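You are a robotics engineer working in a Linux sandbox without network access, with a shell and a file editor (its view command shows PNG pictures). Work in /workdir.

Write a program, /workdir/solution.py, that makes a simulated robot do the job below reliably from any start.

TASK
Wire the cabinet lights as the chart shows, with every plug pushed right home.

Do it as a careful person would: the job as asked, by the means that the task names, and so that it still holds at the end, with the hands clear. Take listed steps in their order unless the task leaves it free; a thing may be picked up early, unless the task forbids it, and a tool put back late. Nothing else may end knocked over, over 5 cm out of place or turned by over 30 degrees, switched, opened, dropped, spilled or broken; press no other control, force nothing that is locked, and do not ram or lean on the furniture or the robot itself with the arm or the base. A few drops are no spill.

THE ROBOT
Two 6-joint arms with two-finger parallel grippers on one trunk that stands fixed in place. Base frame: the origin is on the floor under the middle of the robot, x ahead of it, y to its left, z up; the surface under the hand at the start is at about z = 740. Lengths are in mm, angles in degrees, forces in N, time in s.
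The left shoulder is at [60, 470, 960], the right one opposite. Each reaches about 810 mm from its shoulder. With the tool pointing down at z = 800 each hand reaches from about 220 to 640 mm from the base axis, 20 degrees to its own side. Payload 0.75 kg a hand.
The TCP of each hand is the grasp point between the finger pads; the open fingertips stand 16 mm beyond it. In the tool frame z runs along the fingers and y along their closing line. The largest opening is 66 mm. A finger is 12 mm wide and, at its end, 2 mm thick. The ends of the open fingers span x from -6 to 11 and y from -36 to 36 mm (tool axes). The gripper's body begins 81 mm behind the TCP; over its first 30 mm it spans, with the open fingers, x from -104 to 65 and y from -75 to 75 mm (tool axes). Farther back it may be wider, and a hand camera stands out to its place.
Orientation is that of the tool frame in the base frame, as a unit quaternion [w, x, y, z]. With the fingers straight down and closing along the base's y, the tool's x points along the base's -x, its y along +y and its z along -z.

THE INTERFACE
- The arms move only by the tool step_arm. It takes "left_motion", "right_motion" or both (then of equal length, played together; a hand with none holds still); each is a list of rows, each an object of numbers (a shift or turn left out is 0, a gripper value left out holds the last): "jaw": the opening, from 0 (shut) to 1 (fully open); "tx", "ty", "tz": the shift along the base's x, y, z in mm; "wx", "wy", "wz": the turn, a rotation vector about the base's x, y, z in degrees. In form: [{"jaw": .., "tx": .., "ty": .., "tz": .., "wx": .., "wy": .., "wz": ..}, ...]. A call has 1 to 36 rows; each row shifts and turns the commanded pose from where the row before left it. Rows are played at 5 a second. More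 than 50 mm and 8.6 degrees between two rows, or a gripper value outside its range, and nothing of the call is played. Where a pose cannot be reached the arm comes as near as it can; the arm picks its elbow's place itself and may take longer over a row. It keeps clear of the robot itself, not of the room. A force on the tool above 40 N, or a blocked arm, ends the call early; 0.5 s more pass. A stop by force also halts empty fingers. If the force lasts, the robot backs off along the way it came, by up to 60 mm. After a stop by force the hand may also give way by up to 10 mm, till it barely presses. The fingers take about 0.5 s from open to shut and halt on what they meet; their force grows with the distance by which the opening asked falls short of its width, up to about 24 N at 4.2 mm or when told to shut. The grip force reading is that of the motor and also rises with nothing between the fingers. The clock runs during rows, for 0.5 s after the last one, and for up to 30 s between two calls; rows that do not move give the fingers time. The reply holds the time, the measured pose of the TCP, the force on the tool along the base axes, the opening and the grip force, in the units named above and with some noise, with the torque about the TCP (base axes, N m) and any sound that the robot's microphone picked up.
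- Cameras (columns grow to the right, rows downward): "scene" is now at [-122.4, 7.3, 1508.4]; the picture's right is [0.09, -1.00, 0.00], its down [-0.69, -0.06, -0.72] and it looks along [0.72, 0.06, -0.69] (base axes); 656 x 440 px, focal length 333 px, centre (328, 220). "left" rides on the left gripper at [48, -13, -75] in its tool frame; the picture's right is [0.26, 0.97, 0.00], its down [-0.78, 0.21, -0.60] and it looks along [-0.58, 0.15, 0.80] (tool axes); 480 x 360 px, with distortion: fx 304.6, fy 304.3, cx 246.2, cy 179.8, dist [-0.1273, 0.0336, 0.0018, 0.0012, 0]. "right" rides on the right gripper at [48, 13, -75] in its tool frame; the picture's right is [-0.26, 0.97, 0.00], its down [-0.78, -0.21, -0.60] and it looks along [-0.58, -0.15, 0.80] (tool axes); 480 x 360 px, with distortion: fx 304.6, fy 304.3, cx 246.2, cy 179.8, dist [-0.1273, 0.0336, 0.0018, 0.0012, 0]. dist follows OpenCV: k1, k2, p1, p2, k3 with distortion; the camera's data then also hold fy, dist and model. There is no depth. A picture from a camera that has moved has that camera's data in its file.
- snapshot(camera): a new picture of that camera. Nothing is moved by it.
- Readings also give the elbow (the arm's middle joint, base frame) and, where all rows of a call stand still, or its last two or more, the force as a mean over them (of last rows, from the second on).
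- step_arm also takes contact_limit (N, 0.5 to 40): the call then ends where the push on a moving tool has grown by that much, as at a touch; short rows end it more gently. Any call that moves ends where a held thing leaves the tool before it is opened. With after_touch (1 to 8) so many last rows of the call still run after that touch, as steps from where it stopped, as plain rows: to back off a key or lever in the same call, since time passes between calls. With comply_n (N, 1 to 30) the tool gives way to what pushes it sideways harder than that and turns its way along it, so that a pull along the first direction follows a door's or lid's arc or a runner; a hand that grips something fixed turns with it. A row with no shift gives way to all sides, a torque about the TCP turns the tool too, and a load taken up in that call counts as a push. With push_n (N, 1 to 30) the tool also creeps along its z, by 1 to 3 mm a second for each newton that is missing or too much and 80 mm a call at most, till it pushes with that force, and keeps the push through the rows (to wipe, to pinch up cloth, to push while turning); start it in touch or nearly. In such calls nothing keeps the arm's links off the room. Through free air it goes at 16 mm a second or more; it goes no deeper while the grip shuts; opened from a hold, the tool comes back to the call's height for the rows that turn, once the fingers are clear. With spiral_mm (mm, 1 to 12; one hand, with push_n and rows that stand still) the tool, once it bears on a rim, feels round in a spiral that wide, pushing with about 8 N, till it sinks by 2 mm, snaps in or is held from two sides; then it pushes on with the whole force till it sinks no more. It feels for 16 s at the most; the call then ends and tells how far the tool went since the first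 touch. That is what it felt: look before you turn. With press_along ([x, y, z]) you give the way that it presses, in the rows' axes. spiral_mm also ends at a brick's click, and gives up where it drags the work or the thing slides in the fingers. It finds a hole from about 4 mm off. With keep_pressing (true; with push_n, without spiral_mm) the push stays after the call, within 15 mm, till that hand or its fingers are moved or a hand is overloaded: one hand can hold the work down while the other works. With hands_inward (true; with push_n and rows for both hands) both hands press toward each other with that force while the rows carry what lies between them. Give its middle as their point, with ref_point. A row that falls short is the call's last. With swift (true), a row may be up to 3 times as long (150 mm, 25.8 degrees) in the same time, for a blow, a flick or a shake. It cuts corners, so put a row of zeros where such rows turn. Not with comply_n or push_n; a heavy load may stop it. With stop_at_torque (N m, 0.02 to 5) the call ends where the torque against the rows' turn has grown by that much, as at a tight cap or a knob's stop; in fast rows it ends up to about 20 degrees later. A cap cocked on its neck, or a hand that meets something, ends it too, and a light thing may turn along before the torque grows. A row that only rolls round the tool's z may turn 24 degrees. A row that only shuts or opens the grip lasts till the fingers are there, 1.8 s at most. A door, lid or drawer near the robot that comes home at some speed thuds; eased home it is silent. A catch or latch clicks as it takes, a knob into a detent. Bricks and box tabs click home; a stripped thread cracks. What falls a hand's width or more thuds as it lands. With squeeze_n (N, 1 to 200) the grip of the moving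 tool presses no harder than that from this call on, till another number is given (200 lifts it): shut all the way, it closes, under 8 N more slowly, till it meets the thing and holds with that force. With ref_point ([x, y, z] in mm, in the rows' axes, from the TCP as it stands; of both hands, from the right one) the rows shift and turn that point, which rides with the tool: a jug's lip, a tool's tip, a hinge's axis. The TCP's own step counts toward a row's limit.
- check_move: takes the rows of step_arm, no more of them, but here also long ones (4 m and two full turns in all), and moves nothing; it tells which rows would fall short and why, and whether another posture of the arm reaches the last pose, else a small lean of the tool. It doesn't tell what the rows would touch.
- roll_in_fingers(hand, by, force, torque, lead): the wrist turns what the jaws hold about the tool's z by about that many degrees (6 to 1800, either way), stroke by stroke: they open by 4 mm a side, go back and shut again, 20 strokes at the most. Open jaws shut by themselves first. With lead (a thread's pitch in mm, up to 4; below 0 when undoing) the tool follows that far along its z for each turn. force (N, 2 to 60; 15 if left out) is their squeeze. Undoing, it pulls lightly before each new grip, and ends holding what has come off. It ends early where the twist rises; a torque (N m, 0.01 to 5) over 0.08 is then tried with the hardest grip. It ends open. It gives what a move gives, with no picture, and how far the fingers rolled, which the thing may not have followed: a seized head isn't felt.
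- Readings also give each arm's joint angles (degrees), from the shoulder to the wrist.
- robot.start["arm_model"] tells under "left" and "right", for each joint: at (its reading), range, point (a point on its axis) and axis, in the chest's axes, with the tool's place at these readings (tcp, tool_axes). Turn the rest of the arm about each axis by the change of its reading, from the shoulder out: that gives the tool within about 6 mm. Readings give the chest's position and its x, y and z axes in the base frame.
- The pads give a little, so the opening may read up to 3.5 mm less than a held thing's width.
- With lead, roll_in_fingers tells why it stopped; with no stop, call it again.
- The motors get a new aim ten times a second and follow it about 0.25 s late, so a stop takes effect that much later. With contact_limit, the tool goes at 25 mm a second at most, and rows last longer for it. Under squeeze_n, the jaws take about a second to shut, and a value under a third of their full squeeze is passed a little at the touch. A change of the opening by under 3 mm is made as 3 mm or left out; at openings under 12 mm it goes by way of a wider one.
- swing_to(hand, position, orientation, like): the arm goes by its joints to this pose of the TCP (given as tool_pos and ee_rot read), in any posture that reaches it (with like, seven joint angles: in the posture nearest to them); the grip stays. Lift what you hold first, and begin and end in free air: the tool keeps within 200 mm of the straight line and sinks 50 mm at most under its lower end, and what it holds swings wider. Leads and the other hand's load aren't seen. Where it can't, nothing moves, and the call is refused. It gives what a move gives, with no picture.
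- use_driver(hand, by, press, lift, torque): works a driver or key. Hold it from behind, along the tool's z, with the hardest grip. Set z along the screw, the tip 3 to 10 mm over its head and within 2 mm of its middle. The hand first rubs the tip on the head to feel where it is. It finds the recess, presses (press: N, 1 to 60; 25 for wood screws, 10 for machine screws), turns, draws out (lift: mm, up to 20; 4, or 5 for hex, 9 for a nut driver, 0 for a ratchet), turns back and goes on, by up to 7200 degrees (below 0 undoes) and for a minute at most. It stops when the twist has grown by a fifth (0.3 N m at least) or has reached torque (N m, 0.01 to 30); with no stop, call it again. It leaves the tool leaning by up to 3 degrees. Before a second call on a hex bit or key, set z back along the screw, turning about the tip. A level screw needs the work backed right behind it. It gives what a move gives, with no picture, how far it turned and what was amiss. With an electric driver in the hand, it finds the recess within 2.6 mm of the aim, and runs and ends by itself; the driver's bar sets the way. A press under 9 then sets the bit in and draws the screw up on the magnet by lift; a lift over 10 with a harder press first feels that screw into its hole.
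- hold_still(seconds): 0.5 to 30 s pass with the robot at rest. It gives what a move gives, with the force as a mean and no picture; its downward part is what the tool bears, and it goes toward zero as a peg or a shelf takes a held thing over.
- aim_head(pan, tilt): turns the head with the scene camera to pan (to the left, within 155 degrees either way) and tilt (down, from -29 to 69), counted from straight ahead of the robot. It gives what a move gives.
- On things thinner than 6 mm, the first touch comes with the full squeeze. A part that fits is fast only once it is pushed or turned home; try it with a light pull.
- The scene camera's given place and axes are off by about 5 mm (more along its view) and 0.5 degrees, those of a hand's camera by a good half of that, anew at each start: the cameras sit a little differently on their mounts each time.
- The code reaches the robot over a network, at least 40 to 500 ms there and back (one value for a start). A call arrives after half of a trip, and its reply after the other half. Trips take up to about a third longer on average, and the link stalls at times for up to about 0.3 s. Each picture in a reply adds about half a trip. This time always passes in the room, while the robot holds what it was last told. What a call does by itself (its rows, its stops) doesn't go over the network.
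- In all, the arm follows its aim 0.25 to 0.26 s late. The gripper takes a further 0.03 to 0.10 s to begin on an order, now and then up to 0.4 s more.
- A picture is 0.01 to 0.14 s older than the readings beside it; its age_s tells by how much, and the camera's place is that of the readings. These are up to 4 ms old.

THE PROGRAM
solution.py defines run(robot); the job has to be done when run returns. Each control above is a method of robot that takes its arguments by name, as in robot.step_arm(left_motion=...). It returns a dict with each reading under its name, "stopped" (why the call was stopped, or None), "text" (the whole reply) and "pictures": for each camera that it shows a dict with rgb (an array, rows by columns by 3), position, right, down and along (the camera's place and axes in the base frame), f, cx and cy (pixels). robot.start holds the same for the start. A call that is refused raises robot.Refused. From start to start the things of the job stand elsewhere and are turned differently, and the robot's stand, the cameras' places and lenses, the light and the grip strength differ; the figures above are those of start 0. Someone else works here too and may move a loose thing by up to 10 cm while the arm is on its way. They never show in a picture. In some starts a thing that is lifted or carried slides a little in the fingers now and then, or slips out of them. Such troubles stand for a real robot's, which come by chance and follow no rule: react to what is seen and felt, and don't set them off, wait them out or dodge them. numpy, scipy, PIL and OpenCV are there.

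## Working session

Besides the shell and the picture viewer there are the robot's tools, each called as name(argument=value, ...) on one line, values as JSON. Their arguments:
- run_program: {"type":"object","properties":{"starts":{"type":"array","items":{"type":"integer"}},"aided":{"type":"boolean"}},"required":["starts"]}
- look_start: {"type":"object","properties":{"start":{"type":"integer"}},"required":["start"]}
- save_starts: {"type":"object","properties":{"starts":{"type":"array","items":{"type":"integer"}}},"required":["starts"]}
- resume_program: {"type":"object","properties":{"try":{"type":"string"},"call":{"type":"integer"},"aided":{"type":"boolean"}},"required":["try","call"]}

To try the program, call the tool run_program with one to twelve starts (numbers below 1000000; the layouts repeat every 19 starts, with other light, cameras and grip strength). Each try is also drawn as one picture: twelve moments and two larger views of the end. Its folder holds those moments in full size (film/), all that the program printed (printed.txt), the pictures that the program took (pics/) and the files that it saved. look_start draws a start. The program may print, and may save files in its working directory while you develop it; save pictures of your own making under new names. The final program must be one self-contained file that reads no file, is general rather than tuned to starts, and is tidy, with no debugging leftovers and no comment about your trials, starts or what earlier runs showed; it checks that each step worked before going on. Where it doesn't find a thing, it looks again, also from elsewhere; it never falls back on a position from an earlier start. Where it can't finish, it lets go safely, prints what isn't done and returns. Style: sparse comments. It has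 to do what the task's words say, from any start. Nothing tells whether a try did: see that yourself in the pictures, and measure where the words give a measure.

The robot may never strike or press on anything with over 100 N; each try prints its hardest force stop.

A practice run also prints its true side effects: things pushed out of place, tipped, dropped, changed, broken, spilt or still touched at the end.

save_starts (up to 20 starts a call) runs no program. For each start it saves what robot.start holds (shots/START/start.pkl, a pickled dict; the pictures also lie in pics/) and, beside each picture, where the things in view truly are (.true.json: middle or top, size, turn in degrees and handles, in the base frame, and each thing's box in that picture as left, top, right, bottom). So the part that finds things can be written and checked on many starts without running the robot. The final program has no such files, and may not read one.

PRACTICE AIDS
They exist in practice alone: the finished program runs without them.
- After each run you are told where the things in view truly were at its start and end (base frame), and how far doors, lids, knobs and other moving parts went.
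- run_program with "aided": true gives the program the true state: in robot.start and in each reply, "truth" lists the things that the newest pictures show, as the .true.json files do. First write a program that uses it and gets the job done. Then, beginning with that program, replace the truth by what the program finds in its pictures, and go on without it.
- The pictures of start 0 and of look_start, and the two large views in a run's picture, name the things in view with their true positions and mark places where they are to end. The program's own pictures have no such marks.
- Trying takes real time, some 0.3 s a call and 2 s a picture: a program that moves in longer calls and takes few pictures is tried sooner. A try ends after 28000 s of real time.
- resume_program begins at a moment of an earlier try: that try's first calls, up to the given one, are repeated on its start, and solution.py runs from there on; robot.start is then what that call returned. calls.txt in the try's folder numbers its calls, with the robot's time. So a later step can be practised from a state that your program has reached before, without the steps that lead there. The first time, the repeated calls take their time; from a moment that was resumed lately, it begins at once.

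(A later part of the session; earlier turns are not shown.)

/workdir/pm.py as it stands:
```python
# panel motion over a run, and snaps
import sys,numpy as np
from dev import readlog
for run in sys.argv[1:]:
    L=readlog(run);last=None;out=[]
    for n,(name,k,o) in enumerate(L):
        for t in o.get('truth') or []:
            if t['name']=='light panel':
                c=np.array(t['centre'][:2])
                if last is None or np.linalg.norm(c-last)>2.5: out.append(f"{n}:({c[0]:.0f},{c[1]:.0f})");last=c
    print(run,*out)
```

run_program(starts=[134,135,136,138,139,142,143,144,146,147,150,151], aided=true)

```text
start 134: the program ran to its end; ended at 1067 s after 611 calls; force stops 0; side effects: none; picture: runs/023_start134/film.png
truly, at the start (base frame, mm): black lead middle [413.0, 300.0, 761.0]; black plug middle [512.0, 340.0, 764.0], turned -90.0 degrees; black plug middle [512.0, 260.0, 764.0], turned -90.0 degrees; black lead middle [413.0, 155.0, 761.0]; black plug middle [512.0, 195.0, 764.0], turned -90.0 degrees; black plug middle [512.0, 115.0, 764.0], turned -90.0 degrees; white lead middle [413.0, 10.0, 761.0]; white plug middle [504.0, 50.0, 764.0], turned -90.0 degrees; white plug middle [504.0, -30.0, 764.0], turned -90.0 degrees; white lead middle [413.0, -135.0, 761.0]; white plug middle [504.0, -95.0, 764.0], turned -90.0 degrees; white plug middle [504.0, -175.0, 764.0], turned -90.0 degrees; white lead middle [413.0, -280.0, 761.0]; white plug middle [504.0, -240.0, 764.0], turned -90.0 degrees; white plug middle [504.0, -320.0, 764.0], turned -90.0 degrees; light panel middle [353.0, 10.0, 762.0], turned -90.0 degrees
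truly, at the end (base frame, mm): black lead middle [258.0, 220.0, 790.0]; black plug middle [289.0, 270.0, 771.0], turned 90.0 degrees; black plug middle [288.0, 192.0, 771.0], turned -90.0 degrees; black lead middle [196.0, 86.0, 763.0]; black plug middle [289.0, 158.0, 771.0], turned -90.0 degrees; black plug middle [289.0, -4.0, 771.0], turned -90.0 degrees; white lead middle [236.0, 30.0, 785.0]; white plug middle [281.0, 81.0, 771.0], turned -90.0 degrees; white plug middle [280.0, -38.0, 771.0], turned -91.0 degrees; white lead middle [190.0, -134.0, 763.0]; white plug middle [281.0, -72.0, 771.0], turned -90.0 degrees; white plug middle [281.0, -190.0, 771.0], turned -90.0 degrees; white lead middle [199.0, -202.0, 765.0]; white plug middle [279.0, -106.0, 771.0], turned -90.0 degrees; white plug middle [280.0, -289.0, 771.0], turned -91.0 degrees; rubber mallet middle [540.0, -573.0, 889.0], turned 90.0 degrees
All plugs are home.

start 135: the program ran to its end; ended at 810 s after 644 calls; force stops 0; side effects: none; picture: runs/023_start135/film.png
truly, at the start (base frame, mm): black lead middle [413.0, 350.0, 761.0]; black plug middle [512.0, 390.0, 764.0], turned -90.0 degrees; black plug middle [512.0, 310.0, 764.0], turned -90.0 degrees; black lead middle [413.0, 205.0, 761.0]; black plug middle [512.0, 245.0, 764.0], turned -90.0 degrees; black plug middle [512.0, 165.0, 764.0], turned -90.0 degrees; white lead middle [413.0, 60.0, 761.0]; white plug middle [504.0, 100.0, 764.0], turned -90.0 degrees; white plug middle [504.0, 20.0, 764.0], turned -90.0 degrees; white lead middle [413.0, -85.0, 761.0]; white plug middle [504.0, -45.0, 764.0], turned -90.0 degrees; white plug middle [504.0, -125.0, 764.0], turned -90.0 degrees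; white lead middle [413.0, -230.0, 761.0]; white plug middle [504.0, -190.0, 764.0], turned -90.0 degrees; white plug middle [504.0, -270.0, 764.0], turned -90.0 degrees; light panel middle [353.0, 60.0, 762.0], turned -90.0 degrees
truly, at the end (base frame, mm): black lead middle [255.0, 272.0, 788.0]; black plug middle [287.0, 321.0, 771.0], turned 90.0 degrees; black plug middle [288.0, 243.0, 771.0], turned -90.0 degrees; black lead middle [194.0, 132.0, 763.0]; black plug middle [287.0, 209.0, 771.0], turned -90.0 degrees; black plug middle [288.0, 47.0, 771.0], turned -90.0 degrees; white lead middle [194.0, 56.0, 765.0]; white plug middle [280.0, 131.0, 771.0], turned -90.0 degrees; white plug middle [280.0, 13.0, 771.0], turned -90.0 degrees; white lead middle [223.0, -74.0, 782.0]; white plug middle [280.0, -21.0, 771.0], turned -90.0 degrees; white plug middle [279.0, -139.0, 771.0], turned -92.0 degrees; white lead middle [261.0, -138.0, 775.0]; white plug middle [279.0, -55.0, 772.0], turned -90.0 degrees; white plug middle [280.0, -239.0, 771.0], turned 90.0 degrees; rubber mallet middle [540.0, -523.0, 889.0], turned 90.0 degrees
All plugs are home.

start 136: the program ran to its end; ended at 893 s after 672 calls; force stops 0; side effects: none; picture: runs/023_start136/film.png
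truly, at the start (base frame, mm): black lead middle [413.0, 250.0, 761.0]; black plug middle [512.0, 290.0, 764.0], turned -90.0 degrees; black plug middle [512.0, 210.0, 764.0], turned -90.0 degrees; black lead middle [413.0, 105.0, 761.0]; black plug middle [512.0, 145.0, 764.0], turned -90.0 degrees; black plug middle [512.0, 65.0, 764.0], turned -90.0 degrees; white lead middle [413.0, -40.0, 761.0]; white plug middle [504.0, 0.0, 764.0], turned -90.0 degrees; white plug middle [504.0, -80.0, 764.0], turned -90.0 degrees; white lead middle [413.0, -185.0, 761.0]; white plug middle [504.0, -145.0, 764.0], turned -90.0 degrees; white plug middle [504.0, -225.0, 764.0], turned -90.0 degrees; white lead middle [413.0, -330.0, 761.0]; white plug middle [504.0, -290.0, 764.0], turned -90.0 degrees; light panel middle [353.0, -40.0, 762.0], turned -90.0 degrees; wiring chart middle [664.0, -83.0, 873.0], turned -89.0 degrees
truly, at the end (base frame, mm): black lead middle [254.0, 170.0, 789.0]; black plug middle [289.0, 220.0, 771.0], turned 90.0 degrees; black plug middle [288.0, 142.0, 771.0], turned -90.0 degrees; black lead middle [211.0, 53.0, 765.0]; black plug middle [288.0, 108.0, 771.0], turned -90.0 degrees; black plug middle [289.0, -54.0, 771.0], turned -90.0 degrees; white lead middle [273.0, -45.0, 788.0]; white plug middle [281.0, 30.0, 771.0], turned 90.0 degrees; white plug middle [281.0, -88.0, 771.0], turned -90.0 degrees; white lead middle [202.0, -206.0, 765.0]; white plug middle [281.0, -122.0, 771.0], turned -90.0 degrees; white plug middle [281.0, -240.0, 771.0], turned -90.0 degrees; white lead middle [258.0, -236.0, 773.0]; white plug middle [281.0, -156.0, 771.0], turned -90.0 degrees; white plug middle [280.0, -340.0, 771.0], turned 90.0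 degrees; orange t-shirt middle [388.0, 498.0, 784.0], its own corners (two of the hem, then the upper outer ends) [[380.0, 592.0, 743.0], [406.0, 488.0, 742.0], [259.0, 579.0, 752.0], [447.0, 567.0, 741.0]], the middle of its top edge [356.0, 388.0, 745.0], 12% lying open
the plug is not where it was
All plugs are home.

start 138: the program ran to its end; ended at 1060 s after 614 calls; force stops 0; side effects: none; picture: runs/023_start138/film.png
truly, at the start (base frame, mm): black lead middle [413.0, 300.0, 761.0]; black plug middle [512.0, 340.0, 764.0], turned -90.0 degrees; black plug middle [512.0, 260.0, 764.0], turned -90.0 degrees; black lead middle [413.0, 155.0, 761.0]; black plug middle [512.0, 195.0, 764.0], turned -90.0 degrees; black plug middle [512.0, 115.0, 764.0], turned -90.0 degrees; white lead middle [413.0, 10.0, 761.0]; white plug middle [504.0, 50.0, 764.0], turned -90.0 degrees; white plug middle [504.0, -30.0, 764.0], turned -90.0 degrees; white lead middle [413.0, -135.0, 761.0]; white plug middle [504.0, -95.0, 764.0], turned -90.0 degrees; white plug middle [504.0, -175.0, 764.0], turned -90.0 degrees; white lead middle [413.0, -280.0, 761.0]; white plug middle [504.0, -240.0, 764.0], turned -90.0 degrees; white plug middle [504.0, -320.0, 764.0], turned -90.0 degrees; light panel middle [353.0, 10.0, 762.0], turned -90.0 degrees
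truly, at the end (base frame, mm): black lead middle [256.0, 220.0, 789.0]; black plug middle [288.0, 270.0, 771.0], turned 90.0 degrees; black plug middle [288.0, 192.0, 771.0], turned -90.0 degrees; black lead middle [194.0, 82.0, 763.0]; black plug middle [289.0, 158.0, 771.0], turned -90.0 degrees; black plug middle [288.0, -4.0, 771.0], turned -90.0 degrees; white lead middle [272.0, 27.0, 797.0]; white plug middle [281.0, 80.0, 771.0], turned -90.0 degrees; white plug middle [281.0, -38.0, 771.0], turned 90.0 degrees; white lead middle [190.0, -133.0, 763.0]; white plug middle [281.0, -72.0, 771.0], turned -90.0 degrees; white plug middle [281.0, -190.0, 771.0], turned -90.0 degrees; white lead middle [200.0, -201.0, 766.0]; white plug middle [281.0, -106.0, 771.0], turned -90.0 degrees; white plug middle [281.0, -290.0, 771.0], turned -90.0 degrees; rubber mallet middle [540.0, -573.0, 889.0], turned 90.0 degrees
All plugs are home.

start 139: the program ran to its end; ended at 915 s after 683 calls; force stops 0; side effects: none; picture: runs/023_start139/film.png
truly, at the start (base frame, mm): black lead middle [502.0, 263.0, 761.0]; black plug middle [600.0, 304.0, 764.0], turned -90.0 degrees; black plug middle [601.0, 224.0, 764.0], turned -90.0 degrees; black lead middle [502.0, 118.0, 761.0]; black plug middle [601.0, 159.0, 764.0], turned -90.0 degrees; black plug middle [602.0, 79.0, 764.0], turned -90.0 degrees; white lead middle [503.0, -27.0, 761.0]; white plug middle [595.0, -66.0, 764.0], turned -90.0 degrees; white lead middle [504.0, -172.0, 761.0]; white plug middle [596.0, -211.0, 764.0], turned -90.0 degrees; white lead middle [505.0, -317.0, 761.0]; white plug middle [596.0, -276.0, 764.0], turned -90.0 degrees; white plug middle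 [596.0, -356.0, 764.0], turned -90.0 degrees; orange t-shirt middle [487.0, 498.0, 784.0], its own corners (two of the hem, then the upper outer ends) [[479.0, 592.0, 743.0], [506.0, 488.0, 742.0], [359.0, 579.0, 752.0], [547.0, 567.0, 741.0]], the middle of its top edge [456.0, 388.0, 745.0], 12% lying open; light panel middle [443.0, -27.0, 762.0], turned -90.0 degrees; rubber mallet middle [640.0, -623.0, 889.0], turned 90.0 degrees
truly, at the end (base frame, mm): black lead middle [346.0, 182.0, 786.0]; black plug middle [377.0, 233.0, 771.0], turned 90.0 degrees; black plug middle [378.0, 155.0, 771.0], turned -90.0 degrees; black lead middle [293.0, 60.0, 763.0]; black plug middle [378.0, 121.0, 771.0], turned -90.0 degrees; black plug middle [379.0, -41.0, 771.0], turned -90.0 degrees; white lead middle [351.0, -29.0, 790.0]; white plug middle [370.0, 43.0, 771.0], turned 90.0 degrees; white plug middle [371.0, -75.0, 771.0], turned -90.0 degrees; white lead middle [314.0, -173.0, 775.0]; white plug middle [371.0, -109.0, 771.0], turned -86.0 degrees; white plug middle [371.0, -227.0, 771.0], turned -90.0 degrees; white lead middle [288.0, -238.0, 768.0]; white plug middle [371.0, -143.0, 771.0], turned -89.0 degrees; white plug middle [372.0, -327.0, 771.0], turned -90.0 degrees; orange t-shirt middle [487.0, 498.0, 784.0], its own corners (two of the hem, then the upper outer ends) [[479.0, 592.0, 743.0], [506.0, 488.0, 742.0], [359.0, 579.0, 752.0], [547.0, 567.0, 741.0]], the middle of its top edge [456.0, 388.0, 745.0], 12% lying open
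All plugs are home.

start 142: the program ran to its end; ended at 1103 s after 660 calls; force stops 0; side effects: none; picture: runs/023_start142/film.png
truly, at the start (base frame, mm): black lead middle [513.0, 300.0, 761.0]; black plug middle [612.0, 340.0, 764.0], turned -90.0 degrees; black plug middle [612.0, 260.0, 764.0], turned -90.0 degrees; black lead middle [513.0, 155.0, 761.0]; black plug middle [612.0, 195.0, 764.0], turned -90.0 degrees; black plug middle [612.0, 115.0, 764.0], turned -90.0 degrees; white lead middle [513.0, 10.0, 761.0]; white plug middle [604.0, 50.0, 764.0], turned -90.0 degrees; white plug middle [604.0, -30.0, 764.0], turned -90.0 degrees; white lead middle [513.0, -135.0, 761.0]; white plug middle [604.0, -95.0, 764.0], turned -90.0 degrees; white plug middle [604.0, -175.0, 764.0], turned -90.0 degrees; white lead middle [513.0, -280.0, 761.0]; white plug middle [604.0, -240.0, 764.0], turned -90.0 degrees; white plug middle [604.0, -320.0, 764.0], turned -90.0 degrees; light panel middle [453.0, 10.0, 762.0], turned -90.0 degrees
truly, at the end (base frame, mm): black lead middle [355.0, 221.0, 789.0]; black plug middle [388.0, 271.0, 771.0], turned 90.0 degrees; black plug middle [389.0, 193.0, 771.0], turned -90.0 degrees; black lead middle [301.0, 99.0, 763.0]; black plug middle [388.0, 159.0, 771.0], turned -90.0 degrees; black plug middle [388.0, -3.0, 771.0], turned -90.0 degrees; white lead middle [371.0, 1.0, 784.0]; white plug middle [381.0, 81.0, 771.0], turned 90.0 degrees; white plug middle [380.0, -37.0, 771.0], turned -90.0 degrees; white lead middle [321.0, -133.0, 772.0]; white plug middle [381.0, -71.0, 771.0], turned -87.0 degrees; white plug middle [381.0, -189.0, 771.0], turned -90.0 degrees;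 white lead middle [297.0, -202.0, 766.0]; white plug middle [381.0, -105.0, 771.0], turned -90.0 degrees; white plug middle [381.0, -289.0, 771.0], turned -90.0 degrees; orange t-shirt middle [488.0, 548.0, 784.0], its own corners (two of the hem, then the upper outer ends) [[480.0, 642.0, 743.0], [506.0, 538.0, 742.0], [359.0, 629.0, 752.0], [547.0, 617.0, 741.0]], the middle of its top edge [456.0, 438.0, 745.0], 12% lying open
All plugs are home.

start 143: the program ran to its end; ended at 1460 s after 929 calls; force stops 3, the hardest at 40 N; side effects: none; picture: runs/023_start143/film.png
truly, at the start (base frame, mm): black lead middle [463.0, 400.0, 761.0]; black plug middle [562.0, 440.0, 764.0], turned -90.0 degrees; black plug middle [562.0, 360.0, 764.0], turned -90.0 degrees; black lead middle [463.0, 255.0, 761.0]; black plug middle [562.0, 295.0, 764.0], turned -90.0 degrees; black plug middle [562.0, 215.0, 764.0], turned -90.0 degrees; white lead middle [463.0, 110.0, 761.0]; white plug middle [554.0, 150.0, 764.0], turned -90.0 degrees; white plug middle [554.0, 70.0, 764.0], turned -90.0 degrees; white lead middle [463.0, -35.0, 761.0]; white plug middle [554.0, 5.0, 764.0], turned -90.0 degrees; white plug middle [554.0, -75.0, 764.0], turned -90.0 degrees; white lead middle [463.0, -180.0, 761.0]; white plug middle [554.0, -140.0, 764.0], turned -90.0 degrees; white plug middle [554.0, -220.0, 764.0], turned -90.0 degrees; light panel middle [403.0, 110.0, 762.0], turned -90.0 degrees
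truly, at the end (base frame, mm): black lead middle [390.0, 335.0, 790.0]; black plug middle [420.0, 387.0, 771.0], turned 94.0 degrees; black plug middle [427.0, 310.0, 771.0], turned -86.0 degrees; black lead middle [343.0, 190.0, 763.0]; black plug middle [430.0, 276.0, 771.0], turned -86.0 degrees; black plug middle [441.0, 114.0, 771.0], turned -86.0 degrees; white lead middle [437.0, 148.0, 795.0]; white plug middle [427.0, 197.0, 771.0], turned -86.0 degrees; white plug middle [435.0, 80.0, 771.0], turned 94.0 degrees; white lead middle [427.0, -40.0, 789.0]; white plug middle [438.0, 46.0, 771.0], turned 94.0 degrees; white plug middle [446.0, -72.0, 771.0], turned -86.0 degrees; white lead middle [410.0, -95.0, 768.0]; white plug middle [440.0, 12.0, 771.0], turned -86.0 degrees; white plug middle [452.0, -172.0, 771.0], turned -85.0 degrees; rubber mallet middle [590.0, -473.0, 889.0], turned 90.0 degrees
the fingers do not hold the plug
the plug is not where it was
the plug had to be drawn into the open
the left hand was stopped on its way
the fingers do not hold the plug
All plugs are home.

start 144: the program ran to its end; ended at 1029 s after 649 calls; force stops 1, the hardest at 48 N; side effects: none; picture: runs/023_start144/film.png
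truly, at the start (base frame, mm): black lead middle [463.0, 300.0, 761.0]; black plug middle [562.0, 340.0, 764.0], turned -90.0 degrees; black plug middle [562.0, 260.0, 764.0], turned -90.0 degrees; black lead middle [463.0, 155.0, 761.0]; black plug middle [562.0, 195.0, 764.0], turned -90.0 degrees; black plug middle [562.0, 115.0, 764.0], turned -90.0 degrees; white lead middle [463.0, 10.0, 761.0]; white plug middle [554.0, -30.0, 764.0], turned -90.0 degrees; white lead middle [463.0, -135.0, 761.0]; white plug middle [554.0, -95.0, 764.0], turned -90.0 degrees; white plug middle [554.0, -175.0, 764.0], turned -90.0 degrees; white lead middle [463.0, -280.0, 761.0]; white plug middle [554.0, -240.0, 764.0], turned -90.0 degrees; white plug middle [554.0, -320.0, 764.0], turned -90.0 degrees; light panel middle [403.0, 10.0, 762.0], turned -90.0 degrees; wiring chart middle [713.0, -10.0, 873.0], turned -91.0 degrees
truly, at the end (base frame, mm): black lead middle [307.0, 221.0, 789.0]; black plug middle [338.0, 271.0, 771.0], turned 90.0 degrees; black plug middle [338.0, 193.0, 771.0], turned -90.0 degrees; black lead middle [252.0, 99.0, 763.0]; black plug middle [338.0, 159.0, 771.0], turned -90.0 degrees; black plug middle [338.0, -3.0, 771.0], turned -90.0 degrees; white lead middle [260.0, -1.0, 765.0]; white plug middle [331.0, 81.0, 771.0], turned -91.0 degrees; white plug middle [331.0, -37.0, 771.0], turned -90.0 degrees; white lead middle [276.0, -114.0, 772.0]; white plug middle [330.0, -71.0, 771.0], turned -90.0 degrees; white plug middle [330.0, -189.0, 771.0], turned -98.0 degrees; white lead middle [248.0, -203.0, 765.0]; white plug middle [330.0, -105.0, 771.0], turned -90.0 degrees; white plug middle [330.0, -289.0, 771.0], turned -90.0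 degrees; orange t-shirt middle [438.0, 548.0, 784.0], its own corners (two of the hem, then the upper outer ends) [[430.0, 642.0, 743.0], [456.0, 538.0, 742.0], [309.0, 629.0, 752.0], [497.0, 617.0, 741.0]], the middle of its top edge [406.0, 438.0, 745.0], 12% lying open
the fingers do not hold the plug
All plugs are home.

start 146: the program ran to its end; ended at 964 s after 675 calls; force stops 0; side effects: none; picture: runs/023_start146/film.png
truly, at the start (base frame, mm): black lead middle [513.0, 350.0, 761.0]; black plug middle [612.0, 390.0, 764.0], turned -90.0 degrees; black plug middle [612.0, 310.0, 764.0], turned -90.0 degrees; black lead middle [513.0, 205.0, 761.0]; black plug middle [612.0, 245.0, 764.0], turned -90.0 degrees; black plug middle [612.0, 165.0, 764.0], turned -90.0 degrees; white lead middle [513.0, 60.0, 761.0]; white plug middle [604.0, 100.0, 764.0], turned -90.0 degrees; white plug middle [604.0, 20.0, 764.0], turned -90.0 degrees; white lead middle [513.0, -85.0, 761.0]; white lead middle [513.0, -230.0, 761.0]; light panel middle [453.0, 60.0, 762.0], turned -90.0 degrees; rubber mallet middle [640.0, -523.0, 889.0], turned 90.0 degrees
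truly, at the end (base frame, mm): black lead middle [357.0, 271.0, 789.0]; black plug middle [389.0, 321.0, 771.0], turned 90.0 degrees; black plug middle [390.0, 243.0, 771.0], turned -90.0 degrees; black lead middle [302.0, 149.0, 763.0]; black plug middle [390.0, 209.0, 771.0], turned -90.0 degrees; black plug middle [390.0, 47.0, 771.0], turned -90.0 degrees; white lead middle [305.0, 49.0, 764.0]; white plug middle [381.0, 131.0, 771.0], turned -91.0 degrees; white plug middle [382.0, 13.0, 771.0], turned -90.0 degrees; white lead middle [323.0, -69.0, 779.0]; white plug middle [382.0, -139.0, 771.0], turned -99.0 degrees; white lead middle [304.0, -163.0, 769.0]; white plug middle [382.0, -55.0, 771.0], turned -90.0 degrees; white plug middle [382.0, -239.0, 771.0], turned -90.0 degrees; orange t-shirt middle [488.0, 598.0, 784.0], its own corners (two of the hem, then the upper outer ends) [[480.0, 692.0, 743.0], [506.0, 588.0, 742.0], [359.0, 679.0, 752.0], [547.0, 667.0, 741.0]], the middle of its top edge [456.0, 488.0, 745.0], 12% lying open; rubber mallet middle [640.0, -523.0, 889.0], turned 90.0 degrees
All plugs are home.

start 147: the program ran to its end; ended at 953 s after 719 calls; force stops 0; side effects: none; picture: runs/023_start147/film.png
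truly, at the start (base frame, mm): black lead middle [510.0, 420.0, 761.0]; black plug middle [609.0, 460.0, 764.0], turned -90.0 degrees; black plug middle [609.0, 380.0, 764.0], turned -90.0 degrees; black lead middle [509.0, 275.0, 761.0]; black plug middle [608.0, 315.0, 764.0], turned -90.0 degrees; black plug middle [608.0, 235.0, 764.0], turned -90.0 degrees; white lead middle [508.0, 130.0, 761.0]; white lead middle [508.0, -15.0, 761.0]; white lead middle [507.0, -160.0, 761.0]; white plug middle [598.0, -120.0, 764.0], turned -90.0 degrees; white plug middle [598.0, -200.0, 764.0], turned -90.0 degrees; light panel middle [448.0, 131.0, 762.0], turned -90.0 degrees; rubber mallet middle [640.0, -473.0, 889.0], turned 90.0 degrees; orange t-shirt middle [488.0, 648.0, 784.0], its own corners (two of the hem, then the upper outer ends) [[480.0, 742.0, 743.0], [506.0, 638.0, 742.0], [359.0, 729.0, 752.0], [547.0, 717.0, 741.0]], the middle of its top edge [456.0, 538.0, 745.0], 12% lying open; wiring chart middle [760.0, 110.0, 873.0], turned -90.0 degrees
truly, at the end (base frame, mm): black lead middle [351.0, 342.0, 789.0]; black plug middle [386.0, 392.0, 771.0], turned 90.0 degrees; black plug middle [384.0, 314.0, 771.0], turned -90.0 degrees; black lead middle [290.0, 203.0, 763.0]; black plug middle [385.0, 280.0, 771.0], turned -90.0 degrees; black plug middle [384.0, 118.0, 771.0], turned -90.0 degrees; white lead middle [372.0, 125.0, 780.0]; white plug middle [376.0, 202.0, 771.0], turned 90.0 degrees; white plug middle [376.0, 84.0, 771.0], turned -90.0 degrees; white lead middle [357.0, -34.0, 770.0]; white plug middle [376.0, 50.0, 771.0], turned 89.0 degrees; white plug middle [375.0, -68.0, 771.0], turned -91.0 degrees; white lead middle [296.0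, -93.0, 763.0]; white plug middle [375.0, 16.0, 771.0], turned -90.0 degrees; white plug middle [374.0, -168.0, 771.0], turned -91.0 degrees; rubber mallet middle [640.0, -473.0, 889.0], turned 90.0 degrees
All plugs are home.

start 150: the program ran to its end; ended at 1315 s after 756 calls; force stops 0; side effects: none; picture: runs/023_start150/film.png
truly, at the start (base frame, mm): black lead middle [513.0, 450.0, 761.0]; black plug middle [612.0, 490.0, 764.0], turned -90.0 degrees; black plug middle [612.0, 410.0, 764.0], turned -90.0 degrees; black lead middle [513.0, 305.0, 761.0]; black plug middle [612.0, 345.0, 764.0], turned -90.0 degrees; black plug middle [612.0, 265.0, 764.0], turned -90.0 degrees; white lead middle [513.0, 160.0, 761.0]; white plug middle [604.0, 120.0, 764.0], turned -90.0 degrees; white lead middle [513.0, 15.0, 761.0]; white lead middle [513.0, -130.0, 761.0]; white plug middle [604.0, -90.0, 764.0], turned -90.0 degrees; white plug middle [604.0, -170.0, 764.0], turned -90.0 degrees; light panel middle [453.0, 160.0, 762.0], turned -90.0 degrees; orange t-shirt middle [488.0, 698.0, 784.0], its own corners (two of the hem, then the upper outer ends) [[480.0, 792.0, 743.0], [506.0, 688.0, 742.0], [359.0, 779.0, 752.0], [547.0, 767.0, 741.0]], the middle of its top edge [456.0, 588.0, 745.0], 12% lying open; rubber mallet middle [640.0, -423.0, 889.0], turned 90.0 degrees; third rail dowel middle [805.0, -530.0, 911.0], slid to 0.0 (shut 0.0, open 14.0)
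truly, at the end (base frame, mm): black lead middle [355.0, 372.0, 790.0]; black plug middle [390.0, 422.0, 771.0], turned 90.0 degrees; black plug middle [389.0, 344.0, 771.0], turned -90.0 degrees; black lead middle [295.0, 232.0, 763.0]; black plug middle [389.0, 310.0, 771.0], turned -90.0 degrees; black plug middle [389.0, 148.0, 771.0], turned -90.0 degrees; white lead middle [380.0, 155.0, 779.0]; white plug middle [382.0, 232.0, 771.0], turned 90.0 degrees; white plug middle [380.0, 114.0, 771.0], turned -90.0 degrees; white lead middle [345.0, 42.0, 769.0]; white plug middle [378.0, 80.0, 772.0], turned -91.0 degrees; white plug middle [381.0, -38.0, 771.0], turned -102.0 degrees; white lead middle [301.0, -58.0, 764.0]; white plug middle [380.0, 46.0, 771.0], turned -90.0 degrees; white plug middle [380.0, -138.0, 771.0], turned -90.0 degrees; rubber mallet middle [640.0, -423.0, 889.0], turned 90.0 degrees
truly, parts that move: third rail dowel slides from 0 (shut) to 14 (open) mm: 0 at the start, 0 to 0 on the way, 0 at the end
the plug is not where it was
the plug is not where it was
the plug had to be drawn into the open
the plug had to be drawn into the open
the plug is not where it was
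the plug had to be drawn into the open
All plugs are home.

start 151: the program ran to its end; ended at 959 s after 697 calls; force stops 1, the hardest at 40 N; side effects: none; picture: runs/023_start151/film.png
truly, at the start (base frame, mm): black lead middle [513.0, 450.0, 761.0]; black plug middle [612.0, 490.0, 764.0], turned -90.0 degrees; black plug middle [612.0, 410.0, 764.0], turned -90.0 degrees; black lead middle [513.0, 305.0, 761.0]; black plug middle [612.0, 345.0, 764.0], turned -90.0 degrees; black plug middle [612.0, 265.0, 764.0], turned -90.0 degrees; white lead middle [513.0, 160.0, 761.0]; white plug middle [604.0, 200.0, 764.0], turned -90.0 degrees; white plug middle [604.0, 120.0, 764.0], turned -90.0 degrees; white lead middle [513.0, 15.0, 761.0]; white plug middle [604.0, 55.0, 764.0], turned -90.0 degrees; white plug middle [604.0, -25.0, 764.0], turned -90.0 degrees; white lead middle [513.0, -130.0, 761.0]; white plug middle [604.0, -90.0, 764.0], turned -90.0 degrees; white plug middle [604.0, -170.0, 764.0], turned -90.0 degrees; light panel middle [453.0, 160.0, 762.0], turned -90.0 degrees
truly, at the end (base frame, mm): black lead middle [354.0, 373.0, 789.0]; black plug middle [388.0, 423.0, 771.0], turned 90.0 degrees; black plug middle [389.0, 344.0, 771.0], turned -90.0 degrees; black lead middle [294.0, 233.0, 763.0]; black plug middle [388.0, 310.0, 771.0], turned -90.0 degrees; black plug middle [389.0, 149.0, 771.0], turned -90.0 degrees; white lead middle [378.0, 158.0, 781.0]; white plug middle [381.0, 233.0, 771.0], turned 90.0 degrees; white plug middle [380.0, 115.0, 771.0], turned -90.0 degrees; white lead middle [362.0, -6.0, 790.0]; white plug middle [381.0, 81.0, 771.0], turned 90.0 degrees; white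 plug middle [380.0, -37.0, 771.0], turned -90.0 degrees; white lead middle [340.0, -59.0, 768.0]; white plug middle [379.0, 47.0, 771.0], turned -91.0 degrees; white plug middle [380.0, -137.0, 772.0], turned -90.0 degrees; light panel middle [455.0, 162.0, 762.0], turned -90.0 degrees
All plugs are home.
```

```bash
cd /workdir; ls runs | tail -30; python pm.py 023_start143; python ev.py 023_start143
```

```text
019_start96
019_start97
019_start98
019_start99
020_start98
021_start98
022_start114
022_start115
022_start116
022_start117
022_start118
022_start120
022_start123
022_start127
022_start128
022_start130
022_start131
022_start132
023_start134
023_start135
023_start136
023_start138
023_start139
023_start142
023_start143
023_start144
023_start146
023_start147
023_start150
023_start151
023_start143 0:(403,110) 470:(405,112) 806:(391,120) 811:(506,133)

== 023_start143
 11:1(210,240 h-1)>wIN lp4 HOME
 95:2(135,299 h41)>dOUT lp4 HOME
 170:1(212,95 h-0)>sIN lp4 HOME
 231:2(99,104 h11)>wOUT lp4 HOME
 292:1(210,29 h1)>lA lp4 HOME
 351:2(164,-45 h-42)>sA lp5 HOME
 414:1(210,-195 h-2 d4)>lB rp15 477:jam HOME
 504:2(170,-117 h38)>sB rp15 Lp5 HOME
 580:1(210,-261 h-0)>sC rp5 HOME
 653:2(145,-272 h-27)>lC rp5 HOME F 732:jam !732:look:fingers do not hold  !732:push_home:fingers do not hold  !732:secure:fingers do not hold  739:INSP
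 752:2(-88,-17 h-38 d19)>sIN !758:grasp:plug is not where it ; 776:2(-87,-18 h-40)>sIN !790:rake:plug had to be drawn !790:grasp:plug had to be drawn ; 795:2(-15,-26 h-4)>sIN lp4 F !806:carry_over:left hand was stoppe down ; 824:2(-37,-18 h-7 d9)>sIN lp4 F !856:secure:fingers do not hold  ; 860:2(-34,-20 h-5)>sIN lp4 HOME 928:INSP
```

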